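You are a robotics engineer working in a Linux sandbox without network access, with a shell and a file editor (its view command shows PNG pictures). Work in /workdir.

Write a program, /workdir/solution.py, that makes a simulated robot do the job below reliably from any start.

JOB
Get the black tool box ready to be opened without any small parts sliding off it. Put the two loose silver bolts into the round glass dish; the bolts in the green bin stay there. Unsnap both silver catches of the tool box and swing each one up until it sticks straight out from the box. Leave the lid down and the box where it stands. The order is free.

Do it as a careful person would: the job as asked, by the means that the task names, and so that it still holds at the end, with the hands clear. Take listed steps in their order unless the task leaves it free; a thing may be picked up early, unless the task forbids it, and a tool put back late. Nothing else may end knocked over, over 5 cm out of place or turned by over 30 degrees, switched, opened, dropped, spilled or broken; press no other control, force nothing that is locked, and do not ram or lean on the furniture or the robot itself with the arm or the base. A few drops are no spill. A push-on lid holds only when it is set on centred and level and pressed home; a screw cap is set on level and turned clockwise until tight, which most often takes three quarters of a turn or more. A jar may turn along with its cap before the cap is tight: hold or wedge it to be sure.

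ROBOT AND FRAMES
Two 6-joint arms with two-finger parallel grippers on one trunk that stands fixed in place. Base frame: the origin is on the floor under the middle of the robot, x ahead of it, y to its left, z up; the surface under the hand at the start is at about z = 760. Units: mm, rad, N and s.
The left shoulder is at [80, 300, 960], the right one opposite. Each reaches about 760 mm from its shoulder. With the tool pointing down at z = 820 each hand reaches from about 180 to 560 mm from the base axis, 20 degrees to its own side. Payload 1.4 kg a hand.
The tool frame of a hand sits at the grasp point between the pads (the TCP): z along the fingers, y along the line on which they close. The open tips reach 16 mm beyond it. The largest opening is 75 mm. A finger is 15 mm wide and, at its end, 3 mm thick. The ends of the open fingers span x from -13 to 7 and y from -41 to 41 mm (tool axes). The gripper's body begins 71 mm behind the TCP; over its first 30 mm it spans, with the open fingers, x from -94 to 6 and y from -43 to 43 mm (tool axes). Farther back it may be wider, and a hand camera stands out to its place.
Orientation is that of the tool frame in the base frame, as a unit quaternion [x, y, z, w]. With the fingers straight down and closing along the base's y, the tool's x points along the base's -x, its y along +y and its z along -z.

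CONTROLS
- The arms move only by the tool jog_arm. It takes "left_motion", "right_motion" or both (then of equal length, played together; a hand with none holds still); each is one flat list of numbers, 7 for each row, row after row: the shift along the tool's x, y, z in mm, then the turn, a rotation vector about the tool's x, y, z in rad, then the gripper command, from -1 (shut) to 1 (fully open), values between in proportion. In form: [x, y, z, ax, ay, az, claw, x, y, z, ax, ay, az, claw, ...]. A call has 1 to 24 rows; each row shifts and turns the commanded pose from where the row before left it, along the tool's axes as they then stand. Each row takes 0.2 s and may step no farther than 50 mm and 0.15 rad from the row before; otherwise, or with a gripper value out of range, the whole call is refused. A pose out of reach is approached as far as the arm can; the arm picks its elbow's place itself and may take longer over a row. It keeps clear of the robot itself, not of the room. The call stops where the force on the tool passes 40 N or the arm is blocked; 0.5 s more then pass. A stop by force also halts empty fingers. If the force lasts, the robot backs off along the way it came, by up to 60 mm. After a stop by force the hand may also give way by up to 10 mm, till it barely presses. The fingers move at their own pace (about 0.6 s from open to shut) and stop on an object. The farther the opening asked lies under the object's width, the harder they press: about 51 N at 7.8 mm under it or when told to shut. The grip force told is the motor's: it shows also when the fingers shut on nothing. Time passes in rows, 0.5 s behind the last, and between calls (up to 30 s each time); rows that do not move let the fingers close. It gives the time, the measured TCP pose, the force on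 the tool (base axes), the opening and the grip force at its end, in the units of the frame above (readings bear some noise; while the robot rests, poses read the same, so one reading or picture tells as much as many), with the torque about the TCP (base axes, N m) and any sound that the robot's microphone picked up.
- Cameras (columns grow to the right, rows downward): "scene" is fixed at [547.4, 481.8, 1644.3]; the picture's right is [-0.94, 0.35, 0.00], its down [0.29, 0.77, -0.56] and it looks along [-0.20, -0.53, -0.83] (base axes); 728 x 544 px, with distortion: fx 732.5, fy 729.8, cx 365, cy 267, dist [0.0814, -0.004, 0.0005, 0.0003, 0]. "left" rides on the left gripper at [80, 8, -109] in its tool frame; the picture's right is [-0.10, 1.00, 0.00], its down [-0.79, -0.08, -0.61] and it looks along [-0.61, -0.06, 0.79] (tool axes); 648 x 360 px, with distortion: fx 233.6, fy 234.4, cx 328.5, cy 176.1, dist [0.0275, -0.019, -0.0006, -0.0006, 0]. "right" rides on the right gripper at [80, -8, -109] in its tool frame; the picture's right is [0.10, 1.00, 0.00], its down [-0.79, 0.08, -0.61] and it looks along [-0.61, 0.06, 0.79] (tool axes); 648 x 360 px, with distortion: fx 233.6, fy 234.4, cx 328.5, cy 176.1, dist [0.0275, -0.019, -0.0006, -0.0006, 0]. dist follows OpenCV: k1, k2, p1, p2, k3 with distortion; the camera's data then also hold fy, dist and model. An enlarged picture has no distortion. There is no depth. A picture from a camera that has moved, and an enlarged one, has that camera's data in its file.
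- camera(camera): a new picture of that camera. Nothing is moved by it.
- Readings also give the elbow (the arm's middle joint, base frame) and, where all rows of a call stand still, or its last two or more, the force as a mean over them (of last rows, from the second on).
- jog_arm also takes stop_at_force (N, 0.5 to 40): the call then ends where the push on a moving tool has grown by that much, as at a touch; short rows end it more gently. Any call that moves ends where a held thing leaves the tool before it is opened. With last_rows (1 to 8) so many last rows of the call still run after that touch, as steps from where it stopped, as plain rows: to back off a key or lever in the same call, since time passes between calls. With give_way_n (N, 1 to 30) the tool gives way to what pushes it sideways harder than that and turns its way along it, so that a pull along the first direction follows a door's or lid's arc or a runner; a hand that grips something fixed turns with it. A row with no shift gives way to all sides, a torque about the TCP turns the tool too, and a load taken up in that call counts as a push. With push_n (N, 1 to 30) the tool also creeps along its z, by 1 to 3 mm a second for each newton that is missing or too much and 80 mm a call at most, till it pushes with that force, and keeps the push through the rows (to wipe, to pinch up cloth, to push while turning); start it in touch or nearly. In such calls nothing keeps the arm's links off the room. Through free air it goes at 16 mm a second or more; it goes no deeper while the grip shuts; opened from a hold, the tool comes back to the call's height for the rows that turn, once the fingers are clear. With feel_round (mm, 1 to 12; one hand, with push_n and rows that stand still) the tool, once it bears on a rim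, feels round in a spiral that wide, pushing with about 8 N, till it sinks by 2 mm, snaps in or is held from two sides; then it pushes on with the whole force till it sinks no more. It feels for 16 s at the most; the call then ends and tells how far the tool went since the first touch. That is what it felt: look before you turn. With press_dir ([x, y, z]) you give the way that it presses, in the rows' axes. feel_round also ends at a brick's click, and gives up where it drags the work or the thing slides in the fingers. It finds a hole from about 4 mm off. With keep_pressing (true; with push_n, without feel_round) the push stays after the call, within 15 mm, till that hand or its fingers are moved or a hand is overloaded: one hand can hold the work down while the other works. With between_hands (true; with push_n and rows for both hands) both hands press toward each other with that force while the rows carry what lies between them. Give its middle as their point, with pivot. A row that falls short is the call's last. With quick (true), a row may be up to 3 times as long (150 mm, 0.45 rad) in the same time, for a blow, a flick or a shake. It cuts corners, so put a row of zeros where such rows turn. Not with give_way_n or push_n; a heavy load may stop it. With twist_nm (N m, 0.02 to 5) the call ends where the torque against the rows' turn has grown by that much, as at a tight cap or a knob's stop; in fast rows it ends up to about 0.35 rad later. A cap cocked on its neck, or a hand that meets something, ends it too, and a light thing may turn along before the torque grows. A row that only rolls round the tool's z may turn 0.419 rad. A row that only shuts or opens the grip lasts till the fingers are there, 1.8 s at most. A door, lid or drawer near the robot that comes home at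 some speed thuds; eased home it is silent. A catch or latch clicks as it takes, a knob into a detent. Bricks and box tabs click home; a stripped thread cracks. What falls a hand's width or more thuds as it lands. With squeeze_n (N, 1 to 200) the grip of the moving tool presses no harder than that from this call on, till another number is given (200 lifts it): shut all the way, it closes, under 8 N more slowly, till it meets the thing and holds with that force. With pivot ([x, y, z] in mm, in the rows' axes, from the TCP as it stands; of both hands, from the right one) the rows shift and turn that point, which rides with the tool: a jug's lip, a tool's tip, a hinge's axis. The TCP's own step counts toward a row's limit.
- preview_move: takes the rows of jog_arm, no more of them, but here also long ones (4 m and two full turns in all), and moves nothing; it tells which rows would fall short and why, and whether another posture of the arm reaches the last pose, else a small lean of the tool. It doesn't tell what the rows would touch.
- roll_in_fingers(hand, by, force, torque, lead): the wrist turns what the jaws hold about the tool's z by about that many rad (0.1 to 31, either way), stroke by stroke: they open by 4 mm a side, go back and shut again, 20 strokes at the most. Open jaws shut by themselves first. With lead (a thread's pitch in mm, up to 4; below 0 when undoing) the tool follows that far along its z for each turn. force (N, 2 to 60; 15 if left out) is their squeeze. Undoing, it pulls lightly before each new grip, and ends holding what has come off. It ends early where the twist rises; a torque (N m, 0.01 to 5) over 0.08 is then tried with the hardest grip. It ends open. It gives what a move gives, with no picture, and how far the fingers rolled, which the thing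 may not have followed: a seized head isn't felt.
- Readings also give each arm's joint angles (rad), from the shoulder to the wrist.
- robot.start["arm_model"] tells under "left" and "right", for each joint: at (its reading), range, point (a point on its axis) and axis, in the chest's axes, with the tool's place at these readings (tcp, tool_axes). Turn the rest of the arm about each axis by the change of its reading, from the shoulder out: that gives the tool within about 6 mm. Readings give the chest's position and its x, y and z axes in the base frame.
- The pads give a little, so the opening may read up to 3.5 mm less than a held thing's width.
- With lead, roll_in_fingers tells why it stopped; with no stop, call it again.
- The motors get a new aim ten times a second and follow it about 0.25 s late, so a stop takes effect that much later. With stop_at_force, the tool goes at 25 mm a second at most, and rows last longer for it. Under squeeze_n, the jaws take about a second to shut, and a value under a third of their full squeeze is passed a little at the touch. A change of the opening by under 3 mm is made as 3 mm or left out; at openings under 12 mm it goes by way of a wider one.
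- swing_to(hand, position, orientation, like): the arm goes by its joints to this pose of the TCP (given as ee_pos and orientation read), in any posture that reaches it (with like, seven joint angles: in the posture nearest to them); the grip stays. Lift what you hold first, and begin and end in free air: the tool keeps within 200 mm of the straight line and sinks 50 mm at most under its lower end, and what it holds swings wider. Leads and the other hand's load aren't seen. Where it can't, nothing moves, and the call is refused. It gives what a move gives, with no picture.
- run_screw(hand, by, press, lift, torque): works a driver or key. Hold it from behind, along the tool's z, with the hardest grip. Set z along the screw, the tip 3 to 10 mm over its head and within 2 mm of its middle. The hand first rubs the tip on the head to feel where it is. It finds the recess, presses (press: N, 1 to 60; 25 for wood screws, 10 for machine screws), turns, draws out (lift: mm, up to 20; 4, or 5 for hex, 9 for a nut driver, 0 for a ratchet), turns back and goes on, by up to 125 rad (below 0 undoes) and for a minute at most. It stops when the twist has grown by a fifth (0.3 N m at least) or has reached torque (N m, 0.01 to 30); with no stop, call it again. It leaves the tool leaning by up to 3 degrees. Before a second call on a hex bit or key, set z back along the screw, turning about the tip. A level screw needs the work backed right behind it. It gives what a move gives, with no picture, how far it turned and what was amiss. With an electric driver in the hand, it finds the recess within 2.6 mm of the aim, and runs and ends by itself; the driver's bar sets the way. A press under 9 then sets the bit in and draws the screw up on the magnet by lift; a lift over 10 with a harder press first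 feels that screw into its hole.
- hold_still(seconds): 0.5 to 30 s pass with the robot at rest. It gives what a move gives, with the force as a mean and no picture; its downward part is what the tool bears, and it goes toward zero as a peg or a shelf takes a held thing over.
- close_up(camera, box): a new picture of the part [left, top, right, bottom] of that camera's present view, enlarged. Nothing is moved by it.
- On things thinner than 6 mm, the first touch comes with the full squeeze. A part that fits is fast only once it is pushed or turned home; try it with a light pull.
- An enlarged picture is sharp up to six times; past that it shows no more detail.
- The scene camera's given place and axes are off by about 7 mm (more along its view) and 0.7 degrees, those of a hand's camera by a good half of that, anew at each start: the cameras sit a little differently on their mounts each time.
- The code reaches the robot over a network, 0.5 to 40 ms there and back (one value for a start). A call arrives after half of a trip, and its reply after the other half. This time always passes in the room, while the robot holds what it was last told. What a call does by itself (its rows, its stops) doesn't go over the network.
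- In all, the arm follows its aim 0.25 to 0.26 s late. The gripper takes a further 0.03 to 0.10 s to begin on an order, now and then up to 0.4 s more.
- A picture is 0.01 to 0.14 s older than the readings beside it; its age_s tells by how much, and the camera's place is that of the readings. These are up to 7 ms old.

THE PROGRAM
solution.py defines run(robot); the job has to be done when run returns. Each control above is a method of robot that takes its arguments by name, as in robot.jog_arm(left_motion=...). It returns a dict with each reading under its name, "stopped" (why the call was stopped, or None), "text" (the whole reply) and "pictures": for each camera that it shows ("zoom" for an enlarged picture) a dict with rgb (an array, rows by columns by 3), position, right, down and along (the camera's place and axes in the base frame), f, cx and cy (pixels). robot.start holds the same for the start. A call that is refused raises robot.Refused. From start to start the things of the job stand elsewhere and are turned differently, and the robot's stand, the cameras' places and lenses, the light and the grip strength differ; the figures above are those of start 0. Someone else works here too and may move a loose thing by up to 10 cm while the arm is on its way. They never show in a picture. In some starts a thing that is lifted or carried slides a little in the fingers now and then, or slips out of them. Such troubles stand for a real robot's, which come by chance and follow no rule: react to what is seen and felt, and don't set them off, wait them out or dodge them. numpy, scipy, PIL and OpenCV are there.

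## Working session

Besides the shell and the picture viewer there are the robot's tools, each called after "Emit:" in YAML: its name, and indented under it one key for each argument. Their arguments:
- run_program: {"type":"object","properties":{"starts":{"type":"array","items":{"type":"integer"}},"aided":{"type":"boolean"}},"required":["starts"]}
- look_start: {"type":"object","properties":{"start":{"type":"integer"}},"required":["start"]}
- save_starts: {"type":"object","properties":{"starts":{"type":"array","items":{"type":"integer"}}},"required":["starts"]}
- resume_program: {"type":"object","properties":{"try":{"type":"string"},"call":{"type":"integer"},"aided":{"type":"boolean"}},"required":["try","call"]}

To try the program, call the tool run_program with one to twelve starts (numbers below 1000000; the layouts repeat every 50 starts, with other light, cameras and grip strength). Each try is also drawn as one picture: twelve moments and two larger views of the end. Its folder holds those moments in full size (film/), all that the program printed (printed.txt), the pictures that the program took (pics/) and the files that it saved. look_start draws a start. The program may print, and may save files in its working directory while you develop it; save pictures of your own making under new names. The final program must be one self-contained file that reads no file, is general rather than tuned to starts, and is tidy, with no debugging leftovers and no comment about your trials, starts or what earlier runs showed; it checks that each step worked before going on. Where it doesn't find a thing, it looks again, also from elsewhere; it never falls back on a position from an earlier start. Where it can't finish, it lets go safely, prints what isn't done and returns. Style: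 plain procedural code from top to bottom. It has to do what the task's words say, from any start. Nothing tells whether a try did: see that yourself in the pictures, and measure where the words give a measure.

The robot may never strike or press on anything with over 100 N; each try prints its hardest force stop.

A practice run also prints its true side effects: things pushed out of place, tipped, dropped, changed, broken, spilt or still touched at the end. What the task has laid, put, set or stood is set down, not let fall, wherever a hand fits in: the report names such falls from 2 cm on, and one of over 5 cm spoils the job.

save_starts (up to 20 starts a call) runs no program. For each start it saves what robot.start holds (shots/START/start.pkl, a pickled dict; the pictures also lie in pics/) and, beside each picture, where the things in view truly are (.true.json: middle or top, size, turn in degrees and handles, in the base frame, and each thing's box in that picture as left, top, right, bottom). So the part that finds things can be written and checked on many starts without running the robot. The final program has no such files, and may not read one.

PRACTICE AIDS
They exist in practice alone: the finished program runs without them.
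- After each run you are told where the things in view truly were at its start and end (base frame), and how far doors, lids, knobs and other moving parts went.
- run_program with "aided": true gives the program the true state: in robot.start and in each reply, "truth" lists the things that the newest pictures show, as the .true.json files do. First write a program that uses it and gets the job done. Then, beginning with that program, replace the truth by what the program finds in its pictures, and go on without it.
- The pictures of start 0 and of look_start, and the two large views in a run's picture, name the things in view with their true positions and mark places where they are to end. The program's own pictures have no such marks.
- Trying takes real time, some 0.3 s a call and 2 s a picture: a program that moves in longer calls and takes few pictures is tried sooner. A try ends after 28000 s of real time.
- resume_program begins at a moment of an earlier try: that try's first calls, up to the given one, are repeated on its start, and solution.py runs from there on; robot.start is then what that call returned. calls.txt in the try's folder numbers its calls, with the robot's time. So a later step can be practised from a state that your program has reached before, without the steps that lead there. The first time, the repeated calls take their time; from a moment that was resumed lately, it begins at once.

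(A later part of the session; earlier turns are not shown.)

```bash
cd /workdir; cat dev/task.py
```

```text
# ---------------------------------------------------------------- looking around
def move_to(job, arm, pose):
    """Travel to a pose, opening the hand on the way unless it holds a bolt."""
    return travel(job, arm, *pose, None if arm["load"] else 75)


def go_home(job, arm):
    """Take the hand to a place clear of everything, from where it overlooks the table beside the box."""
    pose = into_box(arm["x"], np.array([300, 330 * outward(arm), 1030]), facing(0, 26))
    return move_to(job, arm, pose) or move_to(job, arm, pose)


def look_from(job, arm, target, radius, distance, heading, tilt):
    """A view of a disc around a target from about this distance, heading and tilt; None if there is none."""
    pose = plan_view(job, arm, np.array(target, float), radius, distance, heading, tilt)
    return look(job, arm) if pose and move_to(job, arm, pose) else None


def calibrate(job, arm):
    """Learn the errors of an arm's readings from looking at the box in quite different postures."""
    if arm["calibrated"]:
        return
    side, placed = outward(arm), 0
    root, target = into_box(arm["x"], arm["root"], np.eye(3))[0], np.array([-40, 50 * side])
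    for out, height, swing, tilt, roll in ((380, 150, -8, 60, 0), (390, 300, 15, 44, -25), (420, 320, -5, 42, 30),
                                           (330, 260, 5, 48, 0), (350, 330, 20, 38, 0)):
        pos = np.r_[root[:2], height] + turn(2, np.radians(bearing_of(arm, target) + swing * side))[:, 0] * out
        axes = facing(np.degrees(np.arctan2(*(target - pos[:2])[::-1])), tilt, roll * side)
        if placed < 3 and clearance(job, arm, pos, axes, 75) > 30 and move_to(job, arm, (pos, axes)):
            placed += look(job, arm)["placed"]
    if placed < 2:
        raise Stuck("the %s hand's camera does not recognise the tool box" % arm["name"])
    arm["calibrated"] = True


def around(point, reach):
    return point[0] - reach, point[1] - reach, point[0] + reach, point[1] + reach


def spot_dish(job, view, area):
    """Note where a view shows the dish, with the bolts in it going along; False if it does not show it."""
    centre, sure = find_dish(view, area)
    if sure < 0.45:
        return False
    for bolt in job["laid"]:
        bolt["pos"] = bolt["pos"] + centre - job["dish"]
    job["dish"] = centre
    return True


def locate_dish(job, arm):
    """Look over the table beside the box from one place after another until the dish shows."""
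    go_home(job, arm)
    if spot_dish(job, look(job, arm), TABLE_AREA):
        return
    for spot in TABLE_SPOTS:
        view = look_from(job, arm, spot, 90, 330, bearing_of(arm, spot), 12)
        if view and spot_dish(job, view, around(spot, 150)):
            return
    raise Stuck("the glass dish is not to be seen")


def from_dish_centre(job, bolt):
    return np.linalg.norm((bolt["pos"] - job["dish"])[:2])


def check_dish(job, arm, expected):
    """Note the bolts that lie in the dish, looking from several sides until it shows the expected number."""
    job["laid"] = []
    for swing, tilt in ((0, 15), (-35, 20), (35, 20), (0, 35)):
        view = look_from(job, arm, job["dish"], DISH_RADIUS, 230, bearing_of(arm, job["dish"]) + swing, tilt)
        if not view:
            continue
        if not spot_dish(job, view, around(job["dish"], 120)):
            locate_dish(job, arm)
            continue
        dish = job["dish"]
        zoom = look_closer(job, arm, view, dish, DISH_RADIUS)
        found = [bolt for bolt in find_bolts(zoom, around(dish, DISH_RADIUS), dish[2] + DISH_FLOOR, 3)
                 if bolt["score"] > 0.7 and bolt["colour"] < 0.6 and from_dish_centre(job, bolt) < DISH_RADIUS - 15]
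        job["laid"] = max(job["laid"], found[:2], key=len)
        if len(job["laid"]) >= expected:
            return


def search_bolt(job, arm):
    """A loose bolt on the lid or the table, sought with the hand's camera outward from where one was let go."""
    for spot in sorted(np.array(LID_SPOTS + TABLE_SPOTS), key=lambda spot: np.linalg.norm((spot - job["let go"])[:2])):
        view = look_from(job, arm, spot, 70, 260, bearing_of(arm, spot), 35 if spot[2] else 15)
        if view:
            zoom = look_closer(job, arm, view, spot, 100)
            for bolt in find_bolts(zoom, around(spot, 100), spot[2], 3):
                if bolt["score"] > 0.72 and bolt["colour"] < 0.6 and from_dish_centre(job, bolt) > DISH_RADIUS:
                    return [bolt]
    return []


def find_loose_bolts(job, arm):
    """The bolts that the scene camera shows on the lid, or else one that is missing from the dish."""
    go_home(job, arm)
    view = look_at_lid(job)
    found = [bolt for bolt in find_bolts(view, LID_AREA, LID_Z, 4) if bolt["score"] > 0.68] if view else []
    if found:
        return found[:2]
    check_dish(job, arm, 2)
    return search_bolt(job, arm) if len(job["laid"]) < 2 else []


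# ---------------------------------------------------------------- the bolts
def choose_move(job):
    """The easiest pinch of a bolt, or else a way to slide one clear; the left hand serves only in need."""
    best = {"cost": 250}
    for name, plan, extra in (("right", plan_pinch, 0), ("right", plan_rake, 5), ("right", plan_draw, 8),
                              ("left", plan_pinch, 10), ("left", plan_rake, 15), ("left", plan_draw, 15)):
        if best["cost"] > extra:
            for move in [plan(job, job[name], bolt) for bolt in job["bolts"]]:
                if move["cost"] + extra < best["cost"]:
                    best = dict(move, cost=move["cost"] + extra)
    if "arm" not in best:
        raise Stuck("a bolt lies out of reach")
    return best


def hover_over(job, move):
    """Bring the fingers over the bolt and correct its place by the hand's camera; False if it has gone."""
    arm, bolt = move["arm"], move["bolt"]
    if not travel(job, arm, plan_hover(job, move), move["axes"], move["opening"]):
        job["misses"].append((bolt["pos"], move["axes"]))
        return False
    shift, fit = refit_bolt(look(job, arm), bolt)
    if fit > 0.4:
        for thing in (bolt, move):
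            thing["pos"] = thing["pos"] + shift * [1, 1, 0]
        return True
    # A bolt that was doubted here before and then found here again is only hard to see from this side.
    job["doubts"].append(bolt["pos"])
    return sum(np.linalg.norm(place - bolt["pos"]) < 5 for place in job["doubts"]) > 1


def close_in(job, arm, pos, axes, height):
    """Bring the tool to a height above a place and exactly over it."""
    near = above(arm, pos, axes, height)
    glide(job, arm, near, axes, 10)
    trim(job, arm, near, axes, height_weight=0.1)


def rake_bolt(job, rake):
    """Rest the back of a finger on the bolt and slide the bolt along under it."""
    arm, pos, axes = rake["arm"], rake["pos"], rake["axes"]
    close_in(job, arm, pos, axes, 16)
    if glide(job, arm, pos - 13 * UP, axes, 5):
        # The wrist bends down a little, which keeps the fingertip pressing where the gripper's body meets the lid.
        nod = np.array([0, 0, 0, 0.025, 0, 0])
        arm["lead"] = arm["lead"] + nod
        play(job, arm, (arm["aim"] + nod)[None])
        glide(job, arm, pos - 13 * UP + rake["drag"], axes, 6)
    glide(job, arm, above(arm, hand_pose(job, arm)[0], axes, 45), axes, 12)


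def draw_through_handle(job, draw):
    """Slide the lower finger under the handle's bar onto the bolt, press on it and draw it out to the front."""
    arm, front, axes, drag = (draw[key] for key in ("arm", "pos", "axes", "drag"))
    nod = from_rotvec(np.radians(2.5) * unit(np.cross(UP, axes[:, 2])))
    raised, pressing = nod.T @ axes, nod @ axes
    glide(job, arm, front + 5 * UP, raised, 8)
    for share in (0, 0.7):
        glide(job, arm, front - share * drag + 5 * UP, raised, 5)
        trim(job, arm, front - share * drag + 5 * UP, raised)
        if np.linalg.norm(hand_pose(job, arm)[0] - front + share * drag - 5 * UP) > 5:
            break
    else:
        glide(job, arm, front - drag + 5 * UP, raised, 5)
        glide(job, arm, front - drag - 5 * UP, pressing, 5)
        glide(job, arm, front - 5 * UP, pressing, 5)
    glide(job, arm, front + 5 * UP, raised, 5)
    glide(job, arm, above(arm, front, axes, 45), axes, 12)


def slide_bolt(job, move):
    """Slide a bolt to a better place, where it is taken to lie until it has been looked for again."""
    bolt = move["bolt"]
    job["misses"].append((bolt["pos"], move["axes"]))
    if move["kind"] == "rake":
        rake_bolt(job, move)
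    else:
        draw_through_handle(job, move)
    bolt["pos"] = bolt["pos"] + move["drag"]


def holds_bolt(job, arm):
    """Whether a bolt is between the shut fingers; where it has gone, the place is noted."""
    if arm["load"] and not (arm["opening"] == 0 and 4.5 < opening_of(job, arm) < 23):
        arm["load"], job["let go"] = [], hand_pose(job, arm)[0]
    return bool(arm["load"])


def take_bolt(job, pinch):
    """Set the fingertips down beside the bolt, shut them along the surface and lift; True if it is held."""
    arm, bolt, axes, opening = (pinch[key] for key in ("arm", "bolt", "axes", "opening"))
    wide, narrow, shut = (pinch_pose(bolt, axes, pinch["along"], pinch["aside"], width) for width in (opening, 14, 10))
    close_in(job, arm, wide, axes, 16)
    if glide(job, arm, wide - 11 * UP, axes, 5):
        glide(job, arm, narrow - 11 * UP, axes, 5, (opening, 14))
        glide(job, arm, shut - 11 * UP, axes, 5)
        set_opening(job, arm, 0)
    arm["load"] = bolt_spheres(*held_place(bolt, shut, axes, pinch["along"]))
    if not holds_bolt(job, arm):
        set_opening(job, arm, opening)
    job["bolts"] = [other for other in job["bolts"] if other is not bolt]
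    glide(job, arm, plan_lift(job, arm, shut, axes), axes, 12)
    if holds_bolt(job, arm):
        return True
    job["bolts"].append(bolt)
    job["misses"].append((bolt["pos"], axes))
    return False


def set_down(job, arm, pos, axes):
    """Lower the held bolt onto the surface, let go and rise."""
    close_in(job, arm, pos, axes, 27)
    glide(job, arm, pos - 5 * UP, axes, 5)
    set_opening(job, arm, RELEASE_OPENING)
    arm["load"], job["let go"] = [], pos
    glide(job, arm, above(arm, pos, axes, 55), axes, 12)


def lay_in_dish(job, arm):
    """Lay the held bolt in the dish, aiming by a look from just above it."""
    for _ in range(5):
        planned = job["dish"]
        pos, axes = plan_release(job, arm, planned + DISH_FLOOR * UP, 0 if job["laid"] else 11)
        # A tilted hand stays a little short of the dish, so that its camera shows all of it.
        short = 100 * max(0, -axes[2, 0] - 0.3) * axes[:, 0] * [1, 1, 0]
        arrived = travel(job, arm, above(arm, pos + short, axes, 50), axes)
        if not holds_bolt(job, arm):
            return
        if not spot_dish(job, look(job, arm), around(planned, 130)):
            locate_dish(job, arm)
        elif arrived and np.linalg.norm(job["dish"] - planned) < 20:
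            set_down(job, arm, pos + job["dish"] - planned, axes)
            return
    raise Stuck("the hand does not get over the dish")


def lay_on_lid(job, arm):
    """Lay the held bolt on the front of the lid, where both hands reach it."""
    pos, axes = plan_release(job, arm, np.array([-55, -20, LID_Z]), 0)
    if travel(job, arm, above(arm, pos, axes, 50), axes) and holds_bolt(job, arm):
        look(job, arm)
        set_down(job, arm, pos, axes)


def move_bolts(job, arm):
    """Get the two loose bolts into the dish."""
    calibrate(job, arm)
    locate_dish(job, arm)
    for _ in range(16):
        job["bolts"] = find_loose_bolts(job, arm) if len(job["laid"]) < 2 else []
        if not job["bolts"]:
            break
        move = choose_move(job)
        if not move["arm"]["calibrated"]:
            calibrate(job, move["arm"])
        elif hover_over(job, move):
            if move["kind"] != "pinch":
                slide_bolt(job, move)
            elif take_bolt(job, move):
                if move["arm"] is arm:
                    lay_in_dish(job, arm)
                    check_dish(job, arm, len(job["laid"]) + 1)
                else:
                    lay_on_lid(job, move["arm"])
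        go_home(job, move["arm"])
    if len(job["laid"]) < 2:
        raise Stuck("the dish holds %d of the two bolts" % len(job["laid"]))


# ---------------------------------------------------------------- the catches
def measure_catch(job, arm):
    """Note the angle of the catch on an arm's side, looking from other places if the first is not clear."""
    side, best = arm["name"], (0.0, 0.0)
    for swing, tilt in ((25, 42), (40, 35), (10, 48)):
        view = look_from(job, arm, catch_point(side, 45, np.array([0, 0, -25])), 10, 250, -swing * outward(arm), tilt)
        if view:
            best = max(best, find_catch_angle(view, side), key=lambda fit: fit[1])
        if best[1] > 0.55:
            break
    if best[1] < 0.35:
        raise Stuck("the %s catch is not to be seen" % side)
    job["catches"][side] = best[0]
    return best[0]


def swing_catch(job, arm, degrees):
    """Turn the hand, with the catch in it, about the catch's hinge."""
    hinge = catch_point(arm["name"], 0, np.zeros(3))
    pos, axes = pose_at(arm, arm["aim"] - arm["lead"])
    spins = turn(1, np.radians(np.linspace(0, degrees, 2 + int(abs(degrees) / 3.5))[1:]))
    path, reached = solve(arm, hinge + spins @ (pos - hinge), spins @ axes)
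    if reached[0]:
        play(job, arm, path[np.logical_and.accumulate(reached)] + arm["lead"])


def work_catch(job, arm, angle, shy):
    """Take the catch by its sides and swing it up as far as the hand can in one go; False if the grip missed."""
    side, snapped = arm["name"], angle < 12
    tilts = np.arange(72 if snapped else 80, 55, -2)
    axes = facing(0, tilts)
    if snapped:
        pos = np.array([-106.8 - 0.5 * shy, CATCH_Y[side], 77.5 - shy]) - 16 * axes[..., 2]
    else:
        pos = catch_point(side, angle, np.array([-9.5, 0, -50])) - 6 * axes[..., 2]
    k = (solve(arm, pos, axes)[1] & solve(arm, pos - 55 * axes[..., 2], axes)[1]).argmax()
    pos, axes, tilt = pos[k], axes[k], tilts[k]
    if not travel(job, arm, pos - 55 * axes[:, 2], axes, 54):
        return False
    look(job, arm)
    for back in (25, 0):
        glide(job, arm, pos - back * axes[:, 2], axes, 8)
        trim(job, arm, pos - back * axes[:, 2], axes)
    set_opening(job, arm, 0)
    gripped = 25 < opening_of(job, arm) < 34
    if gripped:
        degrees = 35 if snapped else min(90 - angle, tilt - 15)
        swing_catch(job, arm, degrees)
        job["catches"][side] = angle + degrees
    set_opening(job, arm, 54)
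    pos, axes = hand_pose(job, arm)
    glide(job, arm, pos - 50 * axes[:, 2] - [15, 0, 0], axes, 12)
    return gripped


def open_catch(job, arm):
    """Unsnap the catch on an arm's side and swing it up until it sticks straight out."""
    calibrate(job, arm)
    missed = 0
    for _ in range(7):
        angle = measure_catch(job, arm)
        if abs(angle - 90) < 6:
            return
        missed += not work_catch(job, arm, angle, (0, 3, -3)[missed % 3])
    raise Stuck("the %s catch does not stick straight out" % arm["name"])


# ---------------------------------------------------------------- the job
def clear_hand(job, arm):
    """Lay down what a hand may still hold and take it away."""
    if holds_bolt(job, arm):
        lay_on_lid(job, arm)
    if not go_home(job, arm):
        print("Not done: the %s hand could not be drawn back" % arm["name"])


def run(robot):
    job = start_job(robot)
    for step, name in ((move_bolts, "right"), (open_catch, "right"), (open_catch, "left")):
        try:
            step(job, job[name])
        except Stuck as trouble:
            print("Not done:", trouble)
        clear_hand(job, job[name])
```

```bash
cd /workdir; cat dev/plan.py
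```

```text
# ---------------------------------------------------------------- choosing poses
def short_of(value, wanted, scale):
    return (np.maximum(wanted - value, 0) / scale) ** 2


def outward(arm):
    return -1.0 if arm["name"] == "right" else 1.0


def bearing_of(arm, point):
    root = into_box(arm["x"], arm["root"], np.eye(3))[0]
    return np.degrees(np.arctan2(point[1] - root[1], point[0] - root[0]))


def reach_cost(arm, pos, axes):
    """A cost for poses near the end of the arm's reach or of a joint's range; very high beyond."""
    yaw = turn(2, arm["x"][3])
    true, stretch = inverse(arm, pos @ yaw.T + arm["x"][:3], yaw @ axes)
    room = np.minimum(true - arm["limits"][:, 0], arm["limits"][:, 1] - true) - np.abs(arm["x"][JOINT_PART])
    cost = short_of(stretch, 10, 5) + short_of(room, 0.2, 0.15).sum(-1)
    return cost + short_of(stretch, 1.5, 0.1) + short_of(room, 0.06, 0.005).sum(-1)


def with_costly_part(cost, count, rest_of):
    """Add a part that is slow to reckon to the count lowest costs, and rule out the others."""
    best = np.argsort(cost)[:count]
    total = cost + 1e4
    total[best] = cost[best] + rest_of(best)
    return total


def reaching(arm, point, heading, tilt, roll):
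    """Tool axes with the heading counted from the way to a point; steep fingers may head any way."""
    return facing(bearing_of(arm, point) + heading * np.interp(tilt, (0, 40), (3, 1)), tilt, roll)


def plan_view(job, arm, target, radius, distance, heading, tilt):
    """A pose from which the hand's camera sees a disc around a target, as near as can be to the one wished."""
    wish, leeway = np.array([heading, tilt, 0, 0, distance]), np.array([55, 30, 50, 0.4, 0.5 * distance])
    rim = target + radius * turn(2, np.arange(6) * np.pi / 3)[..., 0] + 8 * UP

    def pose_of(trials):
        axes = facing(trials[..., 0], trials[..., 1], trials[..., 2])
        sight = unit(np.multiply.outer(trials[..., 3], [0, 1, 0]) + [-0.33, 0, 1]) * trials[..., 4:]
        return target - (axes @ (sight + arm["lens"])[..., None])[..., 0], axes

    def cost_of(trials):
        pos, axes = pose_of(trials)
        cost = 10 * (((trials - wish) / leeway) ** 2).sum(1) + reach_cost(arm, pos, axes) + short_of(pos[:, 2], 90, 10)
        cost += 5 * passes_through((pos + axes @ arm["lens"])[:, None], rim, BOX).sum(1)
        return with_costly_part(cost, 400, lambda k: short_of(clearance(job, arm, pos[k], axes[k], 75), 35, 3))

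    best, cost = best_choice(cost_of, wish - leeway * [1, 1, 1, 1, 0.5], wish + leeway, 4000)
    return pose_of(best) if cost < 45 else None


def pinch_pose(bolt, axes, along, aside, opening):
    """TCP for taking a bolt at a place along it, with the lower fingertip on the surface under it."""
    close = axes[..., 1] * np.where(axes[..., 2:, 1] < 0, -1, 1)
    slope, sideways = close[..., 2], unit(close * [1, 1, 0])
    down = unit(close * slope[..., None] - [0, 0, 1])
    corner = 0.5 + 6.5 * np.clip(4 * (down * axes[..., 0]).sum(-1), -1, 1)
    tip = axes[..., 0] * corner[..., None] + axes[..., 2] * 16
    drop = np.maximum(6 * axes[..., 2, 0], -7 * axes[..., 2, 0]) - 16 * axes[..., 2, 2]
    tip_height = drop + slope * (SHANK_RADIUS + 3) + tip[..., 2]
    # With a sloping pinch, the lower finger goes a little past the bolt's place to be sure to get under it.
    past = (BOLT_AXIS_Z - tip_height) * slope / np.sqrt(1.001 - slope ** 2) + 3 * slope
    pos = bolt["pos"] + np.multiply.outer(along, bolt_axis(bolt)) + sideways * (past + aside)[..., None] - tip
    pos[..., 2] = bolt["floor"] + drop + slope * (opening / 2 + 3)
    return pos


def held_place(bolt, pos, axes, along):
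    """The middle and the axis of a bolt in the tool's frame once the pads have shut on it."""
    grip = ((bolt["pos"] + np.multiply.outer(along, bolt_axis(bolt)) - pos)[..., None, :] @ axes)[..., 0, :]
    axis = unit(bolt_turn(bolt["yaw"])[:, 0] @ axes * [1, 0, 1])
    return grip * [1, 0, 1] - np.asarray(along)[..., None] * axis, axis


def tried_before(job, bolt, axes):
    """A cost for hand poses like those with which this bolt was missed where it lies."""
    return sum(4.0 * (np.linalg.norm(place - bolt["pos"]) < 12) * (0.25 + ((axes * tried).sum((1, 2)) > 2.9))
               for place, tried in job["misses"])


def plan_pinch(job, arm, bolt):
    """The best way for an arm to take a bolt; pads that close on a steep slope squeeze it out."""
    def cost_of(trials):
        along, aside, opening = trials[:, 3:].T
        axes = reaching(arm, bolt["pos"], *trials[:, :3].T)
        slope = np.degrees(np.arcsin(np.abs(axes[:, 2, 1])))
        skew = np.degrees(np.arcsin(np.abs(unit(axes[:, :, 1] * [1, 1, 0]) @ bolt_axis(bolt))))
        wide, shut = (pinch_pose(bolt, axes, along, aside, width) for width in (opening, 2 * SHANK_RADIUS))
        cost = (slope / 25) ** 2 + (skew / 22) ** 2 + ((along + 2) / 14) ** 2 + (trials[:, 1] / 80) ** 2
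        cost += short_of(-slope, -32, 3) + short_of(-skew, -32, 4) + (aside / 3) ** 2 + ((opening - 34) / 20) ** 2
        cost += reach_cost(arm, wide, axes) + tried_before(job, bolt, axes)

        def tightness(k):
            gap = np.minimum(clearance(job, arm, wide[k], axes[k], opening[k], [bolt], tips_down=True),
                             clearance(job, arm, shut[k], axes[k], 2 * SHANK_RADIUS, [bolt], tips_down=True))
            room = bolt_distance(place_points(wide[k], axes[k], hand_spheres(arm, opening[k])[0]), bolt).min(-1)
            middle, axis = held_place(bolt, shut[k], axes[k], along[k])
            head = np.linalg.norm(FINGER[FINGER[:, 1] == 0] - (middle - 24 * axis)[:, None], axis=-1).min(-1)
            return (short_of(gap, 10, 3) + short_of(gap, 2, 0.5) + short_of(room, 8, 3) + short_of(room, 2, 0.5)
                    + short_of(head - HEAD_RADIUS, 5, 2))

        return with_costly_part(cost, 1500, tightness)

    best, cost = best_choice(cost_of, (-55, 0, -118, -14, -6, 16), (55, 75, 118, 24, 6, 44), 40000)
    axes = reaching(arm, bolt["pos"], *best[:3])
    return {"kind": "pinch", "arm": arm, "bolt": bolt, "axes": axes, "along": best[3], "aside": best[4],
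            "opening": best[5], "pos": pinch_pose(bolt, axes, *best[3:]), "cost": cost}


def plan_drag(job, arm, bolt):
    """A shift that slides a bolt clear of things: to the front of the lid, or into the open on the table."""
    on_lid = bolt["floor"] == LID_Z
    goal = np.array([-50, 145 * outward(arm)]) if on_lid else bolt["pos"][:2]
    low, high = ((-55, -150), (60, 150)) if on_lid else (goal - 60, goal + 60)
    spheres, shares = np.array(bolt_spheres(bolt["pos"], bolt_axis(bolt))), np.linspace(0, 1, 15)

    def cost_of(ends):
        shifts = shares[:, None] * ((ends - bolt["pos"][:2]) @ np.eye(3)[:2])[:, None]
        points = spheres[:, :3] + shifts[:, :, None]
        walls = np.inf if on_lid else cuboid_distance(points, BOX)
        gaps = (np.minimum(things_distance(job, points, [bolt]), walls) - spheres[:, 3]).min(-1)
        needed = np.minimum(gaps[:, :1] - 1 + 0.1 * np.linalg.norm(shifts, axis=-1), 12)
        return (((ends - goal) / 50) ** 2).sum(1) + short_of(gaps[:, -1], 40, 20) + short_of(gaps, needed, 1).sum(1)

    return np.r_[best_choice(cost_of, low, high, 2000)[0] - bolt["pos"][:2], 0]


def rake_pose(bolt, axes, along, beyond, opening):
    """TCP for resting the back of the lower finger on a bolt, with its tip so far beyond the place of touch."""
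    sole = np.stack([0.5 - 6.5 * np.clip(4 * axes[..., 2, 0], -1, 1),
                     -np.sign(axes[..., 2, 1]) * (opening / 2 + 3.5), 16 - beyond], axis=-1)
    top = bolt["pos"] + np.multiply.outer(along, bolt_turn(bolt["yaw"])[:, 0]) + SHANK_RADIUS * UP
    return top - (axes @ sole[..., None])[..., 0]


def plan_rake(job, arm, bolt):
    """The best way for an arm to slide a bolt that lies awkwardly to a better place, or part of the way there."""
    drag = plan_drag(job, arm, bolt)
    ridge = FINGER[(FINGER[:, 1] > 0) & (FINGER[:, 0] == 7) & (FINGER[:, 2] < 0)]

    def cost_of(trials):
        along, beyond, opening, share = trials[:, 3:].T
        axes = reaching(arm, bolt["pos"], *trials[:, :3].T)
        pos, shift = rake_pose(bolt, axes, along, beyond, opening), np.outer(share, drag)
        cost = (axes[:, 2, 0] / 0.45) ** 2 + ((along + 4) / 18) ** 2 + ((beyond - 10) / 4) ** 2 + (opening / 60) ** 2
        cost += ((trials[:, 1] - 55) / 30) ** 2 + short_of(np.abs(axes[:, 2, 1]), 0.5, 0.05) + 8 * (1 - share)
        cost += short_of(np.linalg.norm(shift, axis=1), 30, 2) + short_of(BOLT_LENGTH / 2 - along, 11, 2)
        cost += tried_before(job, bolt, axes)
        cost += reach_cost(arm, pos, axes) + reach_cost(arm, pos + shift, axes)
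        # A first, quick look at whether the back of the lower finger gets past the handle.
        back = ridge + np.multiply.outer(opening, [[0, 0.5, 0]])
        back[..., 1] *= -np.sign(axes[:, 2:, 1])
        cost += short_of(cuboid_distance(place_points(pos, axes, back), HANDLE_BLOCK).min(1), 4, 1)

        def tightness(k):
            gap = np.min([clearance(job, arm, pos[k] + part * shift[k] - 2 * UP, axes[k], opening[k], [bolt], True)
                          for part in (0, 0.25, 0.6, 1)], axis=0)
            return short_of(gap, 9, 3) + short_of(gap, 2, 0.5)

        return with_costly_part(cost, 1200, tightness)

    best, cost = best_choice(cost_of, (-60, 35, -118, -27, 3, 0, 0.25), (60, 82, 118, 27, 14, 70, 1), 60000)
    axes = reaching(arm, bolt["pos"], *best[:3])
    return {"kind": "rake", "arm": arm, "bolt": bolt, "axes": axes, "opening": best[5], "drag": best[6] * drag,
            "pos": rake_pose(bolt, axes, *best[3:6]), "cost": cost}


def plan_draw(job, arm, bolt):
    """The best way for an arm to reach through the handle and draw a bolt that lies behind it to the front."""
    if bolt["floor"] != LID_Z or bolt["pos"][0] < 15:
        return {"cost": np.inf}
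    centres, radii = hand_spheres(arm, UNDER_BAR_OPENING)
    spheres, shares = np.array(bolt_spheres(bolt["pos"], bolt_axis(bolt))), np.linspace(0, 1, 9)

    def pose_of(trials):
        axes = facing(trials[..., 0], UNDER_BAR_TILT, 90 * np.sign(trials[..., 1]))
        pos = rake_pose(bolt, axes, trials[..., 2], trials[..., 3], UNDER_BAR_OPENING)
        return pos, axes, np.stack([-55 - pos[..., 0], trials[..., 4], 0 * pos[..., 0]], axis=-1)

    def cost_of(trials):
        pos, axes, drag = pose_of(trials)
        cost = ((trials[:, 2] + 12) / 18) ** 2 + ((trials[:, 3] - 12) / 4) ** 2 + (trials[:, 4] / 80) ** 2
        cost += reach_cost(arm, pos, axes) + reach_cost(arm, pos + drag, axes) + tried_before(job, bolt, axes)

        def tightness(k):
            points, shifts = place_points(pos[k], axes[k], centres), shares[:, None, None, None] * drag[k, None]
            depth = (cuboid_distance(points, HANDLE_BLOCK) - radii)[:, centres[:, 2] < -60].min(1)
            hand = (things_distance(job, points + shifts, [bolt, "bar"]) - radii).min((0, 2))
            load = (things_distance(job, spheres[:, :3] + shifts, [bolt, "bar"]) - spheres[:, 3]).min((0, 2))
            return short_of(np.minimum(depth, hand), 9, 3) + short_of(hand, 3, 0.5) + short_of(load, 8, 4)

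        return with_costly_part(cost, 600, tightness)

    best, cost = best_choice(cost_of, (-40, -1, -24, 4, -60), (40, 1, 18, 18, 60), 6000)
    pos, axes, drag = pose_of(best)
    return {"kind": "draw", "arm": arm, "bolt": bolt, "axes": axes, "opening": UNDER_BAR_OPENING, "drag": drag,
            "pos": pos + drag, "cost": cost}


def plan_hover(job, move):
    """A place over the start of a move from which the hand's camera shows the bolt between the fingers."""
    arm, bolt, axes = move["arm"], move["bolt"], move["axes"]
    points = bolt["pos"] + np.outer(np.linspace(-27, 27, 7), bolt_axis(bolt))
    near = above(arm, move["pos"], axes, 16)

    def cost_of(shifts):
        pos = move["pos"] + shifts
        eye = (pos + axes @ arm["lens"])[:, None]
        rays = (points - eye) @ axes
        slant = rays[..., 0] / rays[..., 2]
        cost = (((shifts - 45 * UP) / 40) ** 2).sum(1) + 0.3 * reach_cost(arm, pos, axes)
        cost += (short_of(slant, -0.54, 0.06) + short_of(-slant, 0.08, 0.04) + 6 * hidden_by_box(eye, points, 2)
                 + short_of(unit(eye - points)[..., 2], 0.45, 0.12)).mean(1)

        def tightness(k):
            gaps = [clearance(job, arm, place, axes, move["opening"]) for place in (pos[k], (pos[k] + near) / 2)]
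            return short_of(gaps[0], 18, 4) + short_of(gaps[1], 8, 2)

        return with_costly_part(cost, 200, tightness)

    return move["pos"] + best_choice(cost_of, (-90, -70, 25), (50, 70, 130), 3000)[0]


def bolt_spheres(middle, axis):
    """Rows of centre and radius that cover a bolt, head first."""
    return [(*(middle + along * axis), radius) for along, radius in ((-23, HEAD_RADIUS), (-8, 6), (8, 6), (24, 6))]


def plan_release(job, arm, place, aside):
    """TCP and tool axes that lay the held bolt down near a place, as level and as clear of everything as can be."""
    load = np.array(arm["load"])[:, :3]
    axis, middle = unit(load[-1] - load[0]), load.mean(0)
    centres, radii = hand_spheres(arm, RELEASE_OPENING)
    low = centres[:, 2] > -35

    def pose_of(trials):
        axes = reaching(arm, place, *trials[..., :3].T)
        pos = place - axes @ middle + trials[..., 3:] @ np.eye(3)[:2]
        pos[..., 2] = place[2] - (axes[..., 2, :] @ centres[low].T - radii[low]).min(-1)
        return pos, axes

    def cost_of(trials):
        pos, axes = pose_of(trials)
        cost = (np.degrees(np.arcsin(axes[:, 2] @ axis)) / 8) ** 2 + (trials[:, 1] / 60) ** 2 + (trials[:, 2] / 120) ** 2
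        cost += (np.degrees(np.arcsin(axes[:, 2, 1])) / 25) ** 2 + reach_cost(arm, pos, axes)
        cost += reach_cost(arm, pos + 45 * UP, axes)
        cost += short_of(np.abs(np.cross(axes @ axis, axes @ middle + pos - place)[:, 2]), aside, 2)

        def tightness(k):
            gap = np.minimum(clearance(job, arm, pos[k], axes[k], RELEASE_OPENING, tips_down=True),
                             clearance(job, arm, pos[k] + 12 * UP, axes[k], RELEASE_OPENING, tips_down=True))
            return short_of(gap, 10, 2.5) + short_of(gap, 2, 1)

        return with_costly_part(cost, 2000, tightness)

    return pose_of(best_choice(cost_of, (-55, 0, -118, -20, -20), (55, 70, 118, 20, 20), 40000)[0])


def above(arm, pos, axes, height):
    """A place at a height above pos, drawn in toward the shoulder as far as the reach demands."""
    inward = unit((into_box(arm["x"], arm["root"], np.eye(3))[0] - pos) * [1, 1, 0])
    places = pos + height * UP + np.outer(np.arange(0, 60, 2), inward)
    return places[solve(arm, places, axes, spare=2.0)[1].argmax()]


def plan_lift(job, arm, pos, axes):
    """Where to lift a bolt to: up and, if there is room, away from the front edge, over which it could be lost."""
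    inward = above(arm, pos + [max(0, -45 - pos[0]), 0, 0], axes, 45)
    way = np.linspace(pos, inward, 7)
    gaps = clearance(job, arm, way, axes, 2 * SHANK_RADIUS, tips_down=True)
    return inward if arm["load"] and gaps[1:].min() > min(gaps[0], 12) else above(arm, pos, axes, 45)
```

```bash
cd /workdir; cat dev/kin.py dev/geo.py dev/reg.py
```

```text
import cv2
import numpy as np
from scipy.optimize import least_squares, minimize
from scipy.spatial.transform import Rotation

HANDS = ("right", "left")
JOINTS = [0, 1, 3, 4, 5, 6]              # the readings hold a dummy third joint

# Links of an arm in mm, with the arm pointing straight up.
SHOULDER = np.array([20.0, 0.0, 0.0])
UPPER_ARM = np.array([0.0, 0.0, 264.0])
FOREARM = np.array([-60.0, 0.0, 245.0])
WRIST = np.array([0.0, 0.0, 74.0])
HAND = np.array([44.0, 0.0, 166.3])


def turn(axis, angle):
    """Rotation matrices about x, y or z (0, 1, 2) for an angle or an array of angles."""
    angle = np.asarray(angle, float)
    i, j = (axis + 1) % 3, (axis + 2) % 3
    m = np.zeros(angle.shape + (3, 3))
    m[..., axis, axis] = 1
    m[..., i, i] = m[..., j, j] = np.cos(angle)
    m[..., j, i] = np.sin(angle)
    m[..., i, j] = -np.sin(angle)
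    return m


def from_rotvec(v):
    return Rotation.from_rotvec(v).as_matrix()


def to_rotvec(m):
    return Rotation.from_matrix(m).as_rotvec()


def unit(v):
    return v / np.maximum(np.linalg.norm(v, axis=-1, keepdims=True), 1e-9)


def facing(heading, tilt, roll=0.0):
    """Tool axes from degrees: fingers tilted from straight down toward a heading, then rolled."""
    return turn(2, np.radians(heading)) @ turn(1, np.radians(180.0 - tilt)) @ turn(2, np.radians(roll))


def forward(arm, q):
    """TCP and tool axes in the base frame for joint angles (last axis)."""
    pitch = np.cumsum(q[..., 1:4], axis=-1)
    swing, wrist = turn(2, q[..., 0]), turn(1, pitch[..., 2])
    reach = SHOULDER + turn(1, pitch[..., 0]) @ UPPER_ARM + turn(1, pitch[..., 1]) @ FOREARM + wrist @ WRIST
    axes = swing @ wrist @ turn(0, q[..., 4] - np.pi / 2) @ turn(2, q[..., 5])
    return arm["root"] + (swing @ reach[..., None])[..., 0] + axes @ HAND, axes


def inverse(arm, pos, axes):
    """Joint angles with the elbow up, and how many mm the arm could stretch farther."""
    centre = pos - axes @ HAND - arm["root"]
    swing = np.arctan2(centre[..., 1], centre[..., 0])
    m = turn(2, -swing) @ axes
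    pitch = np.arctan2(m[..., 0, 2], m[..., 2, 2])
    pitch = np.where(pitch < -np.pi / 2, pitch + 2 * np.pi, pitch)
    out = np.hypot(centre[..., 0], centre[..., 1]) - SHOULDER[0] - WRIST[2] * np.sin(pitch)
    up = centre[..., 2] - WRIST[2] * np.cos(pitch)
    a, b, span = np.linalg.norm(UPPER_ARM), np.linalg.norm(FOREARM), np.hypot(out, up)
    bend = np.arccos(np.clip((span ** 2 - a * a - b * b) / (2 * a * b), -1, 1))
    shoulder = np.arctan2(out, up) - np.arctan2(b * np.sin(bend), a + b * np.cos(bend))
    elbow = bend - np.arctan2(FOREARM[0], FOREARM[2])
    yaw = np.pi / 2 - np.arcsin(np.clip(m[..., 1, 2], -1, 1))
    roll = np.arctan2(m[..., 1, 0], m[..., 1, 1])
    return np.stack([swing, shoulder, elbow, pitch - shoulder - elbow, yaw, roll], axis=-1), a + b - span

def best_choice(cost_of, low, high, count):
    """The numbers between low and high with the least cost, by ever narrower random trials."""
    rng = np.random.default_rng(2)
    low, high = np.array(low, float), np.array(high, float)
    trials = rng.uniform(low, high, (count, len(low)))
    for spread, keep in ((0.06, 50), (0.03, 25), (0.015, 10), (0.007, 1)):
        costs = cost_of(trials)
        best = trials[np.argsort(costs)[:keep]]
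        trials = np.repeat(best, count // 20 // keep + 4, 0)
        trials = np.vstack([best, np.clip(trials + rng.normal(0, spread, trials.shape) * (high - low), low, high)])
    return best[0], costs.min()



# The tool box in its own frame: origin on the table under its middle, x to its back, y to its left.
TABLE_Z = 760.0
BOX = np.array([[-100.0, -200.0, 0.8], [100.0, 200.0, 176.3]])
LID_Z = BOX[1, 2]
HANDLE = np.array([[[-11.0, -69.0, 205.0], [11.0, 69.0, 214.0]],
                   [[-8.0, -68.0, LID_Z], [8.0, -55.0, 205.0]], [[-8.0, 55.0, LID_Z], [8.0, 68.0, 205.0]]])
HANDLE_BLOCK = np.array([[-11.0, -69.0, LID_Z], [11.0, 69.0, 214.0]])
HANDLE_POSTS = HANDLE[1:]
CATCH_Y = {"right": -112.0, "left": 112.0}
CATCH_HINGE = np.array([-102.5, 0.0, 138.0])
CATCH_PLATE = np.array([[-10.7, -15.3, -59.7], [-10.7, 15.3, -59.7], [-10.7, 15.3, 2.0], [-10.7, -15.3, 2.0]])
BOLT_LENGTH, SHANK_RADIUS, HEAD_RADIUS, BOLT_AXIS_Z = 58.0, 5.0, 10.0, 7.0
DISH_RADIUS, DISH_HEIGHT, DISH_FLOOR = 44.3, 24.0, 4.0
UP = np.array([0.0, 0.0, 1.0])

# Outline of the finger on the +y side as its camera sees it: x, distance from the pad's face, z.
FINGER_OUTLINE = np.array([[7.5, 21.8, -50.0], [7.5, 6.5, -13.1], [7.5, 1.7, 14.0], [7.5, 0.0, 14.0],
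                           [-9.8, 0.0, 14.0], [-39.2, 0.0, -30.0]])

# Where things are sought, in the same frame: areas as (x0, y0, x1, y1), and spots to look at.
LID_AREA, TABLE_AREA = (-115, -215, 115, 215), (-260, -620, 170, -225)
LID_SPOTS = [(0, y, LID_Z) for y in (-130, 0, 130)]
TABLE_SPOTS = [(x, y, 0) for y in (-290, -430, -570) for x in (-110, 20)] + [(-150, y, 0) for y in (-140, 10, 160)]
RELEASE_OPENING = 19.0

# A finger fits under the handle's bar and over a bolt at about this tilt, with the other finger above the bar.
UNDER_BAR_TILT, UNDER_BAR_OPENING = 81.5, 36.0

# ---------------------------------------------------------------- cameras
# Each camera has a running estimate of 16 numbers: the box (x, y, z, yaw), the errors of
# the arm's six joint readings, and the shift and turn of the camera on its mount.
BOX_PART, JOINT_PART, MOUNT_SHIFT, MOUNT_TURN = slice(0, 4), slice(4, 10), slice(10, 13), slice(13, 16)


def camera_pose(view, x, in_tool=False):
    """Where a view was taken from, in the box's frame or the tool's, under estimates x."""
    pos = view["read_pos"] + x[..., MOUNT_SHIFT] @ view["read_axes"].T
    axes = view["read_axes"] @ from_rotvec(x[..., MOUNT_TURN])
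    if "q" not in view:
        return into_box(x, pos, axes)
    tcp, tool = forward(view["arm"], view["q"])
    pos, axes = (pos - tcp) @ tool, tool.T @ axes
    if in_tool:
        return pos, axes
    tcp, tool = forward(view["arm"], view["q"] + x[..., JOINT_PART])
    return into_box(x, tcp + (tool @ pos[..., None])[..., 0], tool @ axes)


def into_box(x, pos, axes):
    back = turn(2, -x[..., 3])
    return (back @ (pos - x[..., :3])[..., None])[..., 0], back @ axes


def project(view, points, pose=None):
    """Pixels of points (n by 3); what is outside the lens's field lands far outside the picture."""
    pos, axes = pose or view["pose"]
    c = (points - pos[..., None, :]) @ axes
    a, b = (c[..., i] / np.maximum(c[..., 2], 1e-3) for i in (0, 1))
    k1, k2, p1, p2, _ = view["dist"]
    r2 = np.minimum(a * a + b * b, 3.5)
    gain = 1 + r2 * (k1 + k2 * r2)
    a, b = np.clip(a, -4, 4), np.clip(b, -4, 4)
    return np.stack([a * gain + 2 * p1 * a * b + p2 * (r2 + 2 * a * a),
                     b * gain + 2 * p2 * a * b + p1 * (r2 + 2 * b * b)], axis=-1) * view["focal"] + view["centre"]


def sample(image, pixels):
    """Bilinear values at an array (rows by columns by 2) of pixels; zero outside."""
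    return cv2.remap(image, pixels.astype(np.float32), None, cv2.INTER_LINEAR)


def make_view(picture):
    axes = np.column_stack([picture[k] for k in ("right", "down", "along")])
    return {"image": 16 * np.sqrt(picture["rgb"].astype(np.float32)),
            "clear": np.pad(np.ones(np.subtract(picture["rgb"].shape[:2], 6), np.float32), 3),
            "read_pos": np.array(picture["position"], float), "read_axes": Rotation.from_matrix(axes).as_matrix(),
            "focal": np.array([picture["f"], picture.get("fy", picture["f"])]),
            "centre": np.array([picture["cx"], picture["cy"]]), "dist": picture.get("dist", np.zeros(5))}


def hide(view, points, pose=None, margin=2):
    """Mark the convex body with these corners as blocking the view."""
    outline = cv2.convexHull(np.round(project(view, points, pose)).astype(np.int32))
    cv2.fillConvexPoly(view["clear"], outline, 0.0)
    cv2.polylines(view["clear"], [outline], True, 0.0, 2 * margin + 1)


def corners(cuboid):
    return np.array([[x, y, z] for x in cuboid[:, 0] for y in cuboid[:, 1] for z in cuboid[:, 2]])


def edge_points(a, b, count):
    """Rows of point and direction along the edge from a to b."""
    t = (np.arange(count)[:, None] + 1.0) / (count + 1)
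    return np.hstack([a + (b - a) * t, np.tile(unit(b - a), (count, 1))])


def cuboid_edges(cuboid, eye, count):
    """The edges of a standing cuboid that can be seen from eye."""
    rows, c = [], corners(cuboid)
    for i in range(8):
        for axis in range(3):
            if i & (4 >> axis):
                continue
            a, b = c[i], c[i | (4 >> axis)]
            sight = unit(eye - (a + b) / 2) * np.sign(a - cuboid.mean(0))
            sight[axis] = -1
            if sight.max() > 0.06:
                rows.append(edge_points(a, b, count))
    return rows


def catch_point(side, angle, point):
    """A point of a catch, given from its hinge, when the catch is swung up by angle degrees."""
    return CATCH_HINGE + [0, CATCH_Y[side], 0] + point @ turn(1, np.radians(angle)).T


def catch_edges(side, angle):
    c = catch_point(side, angle, CATCH_PLATE)
    return [edge_points(c[i - 1], c[i], 6) for i in range(4)]


def passes_through(eye, points, cuboid):
    """Which sight lines from eye to the points pass through the cuboid."""
    ray = points - eye
    ray = np.where(np.abs(ray) < 1e-6, 1e-6, ray)
    a, b = (cuboid[0] - eye) / ray, (cuboid[1] - eye) / ray
    return np.maximum(np.minimum(a, b).max(-1), 0) < np.minimum(np.maximum(a, b).min(-1), 1)


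def hidden_by_box(eye, points, margin):
    """Which points the box or its handle hide from eye, with these grown by a margin."""
    return np.any([passes_through(eye, points, part + [[-margin], [margin]]) for part in (BOX, *HANDLE)], axis=0)


def box_edges(eye, shut_catches):
    handle = np.vstack([edge for part, count in zip(HANDLE + [[0.5], [-0.5]], (14, 3, 3))
                        for edge in cuboid_edges(part, eye, count)])
    rows = cuboid_edges(BOX, eye, 24) + [handle[~hidden_by_box(eye, handle[:, :3], -1)]]
    if eye[0] < BOX[0, 0] - 80:
        for side in shut_catches:
            rows += catch_edges(side, 0)
    return np.vstack(rows)


def finger_edges(opening):
    rows = []
    for side in (-1, 1):
        c = (FINGER_OUTLINE + [0, opening / 2, 0]) * [1, side, 1]
        rows += [edge_points(c[i], c[i + 1], count) for i, count in ((0, 15), (1, 15), (4, 20))]
    return np.vstack(rows)


def edge_distances(image):
    """For eight directions, each pixel's distance to the nearest straight edge with that normal."""
    smooth = cv2.GaussianBlur(image, (0, 0), 0.8)
    gx, gy = (cv2.Sobel(smooth, -1, i, 1 - i, scale=1 / 8) for i in (1, 0))
    xx, xy, yy = (cv2.GaussianBlur((a * b).sum(2), (0, 0), 1.5) for a, b in ((gx, gx), (gx, gy), (gy, gy)))
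    split = np.hypot(xx - yy, 2 * xy)
    strength = np.sqrt((xx + yy + split) / 2) - 2 * np.sqrt(np.abs(xx + yy - split) / 2)
    angle = np.arctan2(2 * xy, xx - yy) / 2
    crest = (strength > 2.5) & (strength > 0.8 * cv2.dilate(strength, np.ones((3, 3))))
    return np.array([cv2.distanceTransform(np.uint8(~crest | (np.abs(np.sin(angle - k * np.pi / 8)) > 0.27)),
                                           cv2.DIST_L2, 3) for k in range(8)])


def edge_pixels(view, edges, pose):
    pixels = project(view, edges[:, :3], pose)
    along = unit(project(view, edges[:, :3] + edges[:, 3:], pose) - pixels)
    return pixels, along, along @ [[0, 1], [-1, 0]]


def edge_slopes(view, edges, x, normals, in_tool):
    """How far each edge moves along its normal in the picture for a change of each number of x."""
    moved = project(view, edges[:, :3], camera_pose(view, x + np.vstack([np.zeros(16), 1e-4 * np.eye(16)]), in_tool))
    return ((moved[1:] - moved[0]) * normals).sum(2).T / 1e-4


def search_pose(view, edges, x, cov, in_tool):
    """Among many estimates that cov allows, the one that lays the most edges on the picture's."""
    rng = np.random.default_rng(0)
    distances = edge_distances(view["image"])
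    pixels, _, normals = edge_pixels(view, edges, camera_pose(view, x, in_tool))
    bins = np.round(np.arctan2(normals[:, 1], normals[:, 0]) * 8 / np.pi).astype(int) % 8
    near = np.abs(pixels - view["centre"]).max(1) < 500
    slopes = edge_slopes(view, edges[near], x, normals[near], in_tool)
    weight = np.linalg.inv(cov)
    cloud = x + rng.standard_normal((12000, 16)) @ np.linalg.cholesky(cov).T
    for blur, keep in ((8.0, 300), (5.0, 150), (3.0, 60), (2.0, 30), (1.5, 1)):
        pixels = project(view, edges[:, :3], camera_pose(view, cloud, in_tool))
        column, row = (np.clip(pixels[..., i] + 0.5, 0, view["clear"].shape[1 - i] - 1).astype(int) for i in (0, 1))
        fit = np.where(view["clear"][row, column] > 0, np.exp(-0.5 * (distances[bins, row, column] / blur) ** 2), 0.3)
        score = fit.mean(1) - 0.002 * (((cloud - x) @ weight) * (cloud - x)).sum(1)
        best = cloud[np.argsort(-score)[:keep]]
        spread = np.linalg.cholesky(np.linalg.inv(weight + 8 * slopes.T @ slopes / (len(slopes) * blur ** 2)))
        cloud = np.vstack([best, np.repeat(best, 3000 // keep, 0) + rng.standard_normal((3000, 16)) @ spread.T])
    return best[0]


def match_edges(view, edges, pose, reach):
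    """Offset along its normal from each edge to the strongest contrast within reach, and that contrast."""
    pixels, along, normals = edge_pixels(view, edges, pose)
    steps = np.arange(-reach - 1, reach + 1.01, 0.5)
    line = pixels[:, None] + steps[:, None] * normals[:, None]
    profile = sum(sample(view["image"], line + k * along[:, None]) for k in range(-2, 3)) / 5
    contrast = np.linalg.norm(profile[:, 2:] - profile[:, :-2], axis=2)
    rows, k = np.arange(len(edges)), contrast[:, 1:-1].argmax(1) + 1
    before, peak, after = contrast[rows, k - 1], contrast[rows, k], contrast[rows, k + 1]
    offset = steps[k + 1] + np.clip(0.25 * (before - after) / np.minimum(before - 2 * peak + after, -1e-6), -0.5, 0.5)
    # The square root that lifts the dark tones also shifts an edge toward its dark side.
    offset += 0.35 * np.sign((profile[rows, k + 2] - profile[rows, k]).sum(1))
    return offset, normals, np.where(sample(view["clear"], line).min(1) > 0.99, peak, np.nan)


def register(view, estimate, edges, in_tool=False):
    """Update a camera's estimate so that the edges lie on the picture's; False if they do not fit."""
    prior, weight = estimate["x"], np.linalg.inv(estimate["cov"])
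    view["fit"] = 0, 0, 0
    if np.sum(np.abs(project(view, edges[:, :3], camera_pose(view, prior, in_tool)) - view["centre"]).max(1) < 400) < 25:
        return False
    x = search_pose(view, edges[::2], prior, estimate["cov"], in_tool)
    for reach in (4, 3, 2, 2, 2, 2):
        pose = camera_pose(view, x, in_tool)
        offset, normals, contrast = match_edges(view, edges, pose, reach)
        sigma = np.maximum(1.5, 1.5 * view["focal"][0] / np.linalg.norm(edges[:, :3] - pose[0], axis=1))
        trust = np.clip((np.nan_to_num(contrast) - 5) / 15, 0, 1) / (1 + (3 * offset / reach) ** 2) / sigma ** 2
        slopes = edge_slopes(view, edges, x, normals, in_tool)
        gained = weight + slopes.T @ (trust[:, None] * slopes)
        x = x + np.linalg.solve(gained, slopes.T @ (trust * offset) - weight @ (x - prior))
    fitting = np.sum((contrast > 8) & (np.abs(offset) < 1))
    view["fit"] = fitting, np.isfinite(contrast).sum(), (x - prior) @ weight @ (x - prior)
    if fitting < max(25, 0.3 * np.isfinite(contrast).sum()):
        return False
    estimate.update(x=x, cov=np.linalg.inv(gained))
    return True
```

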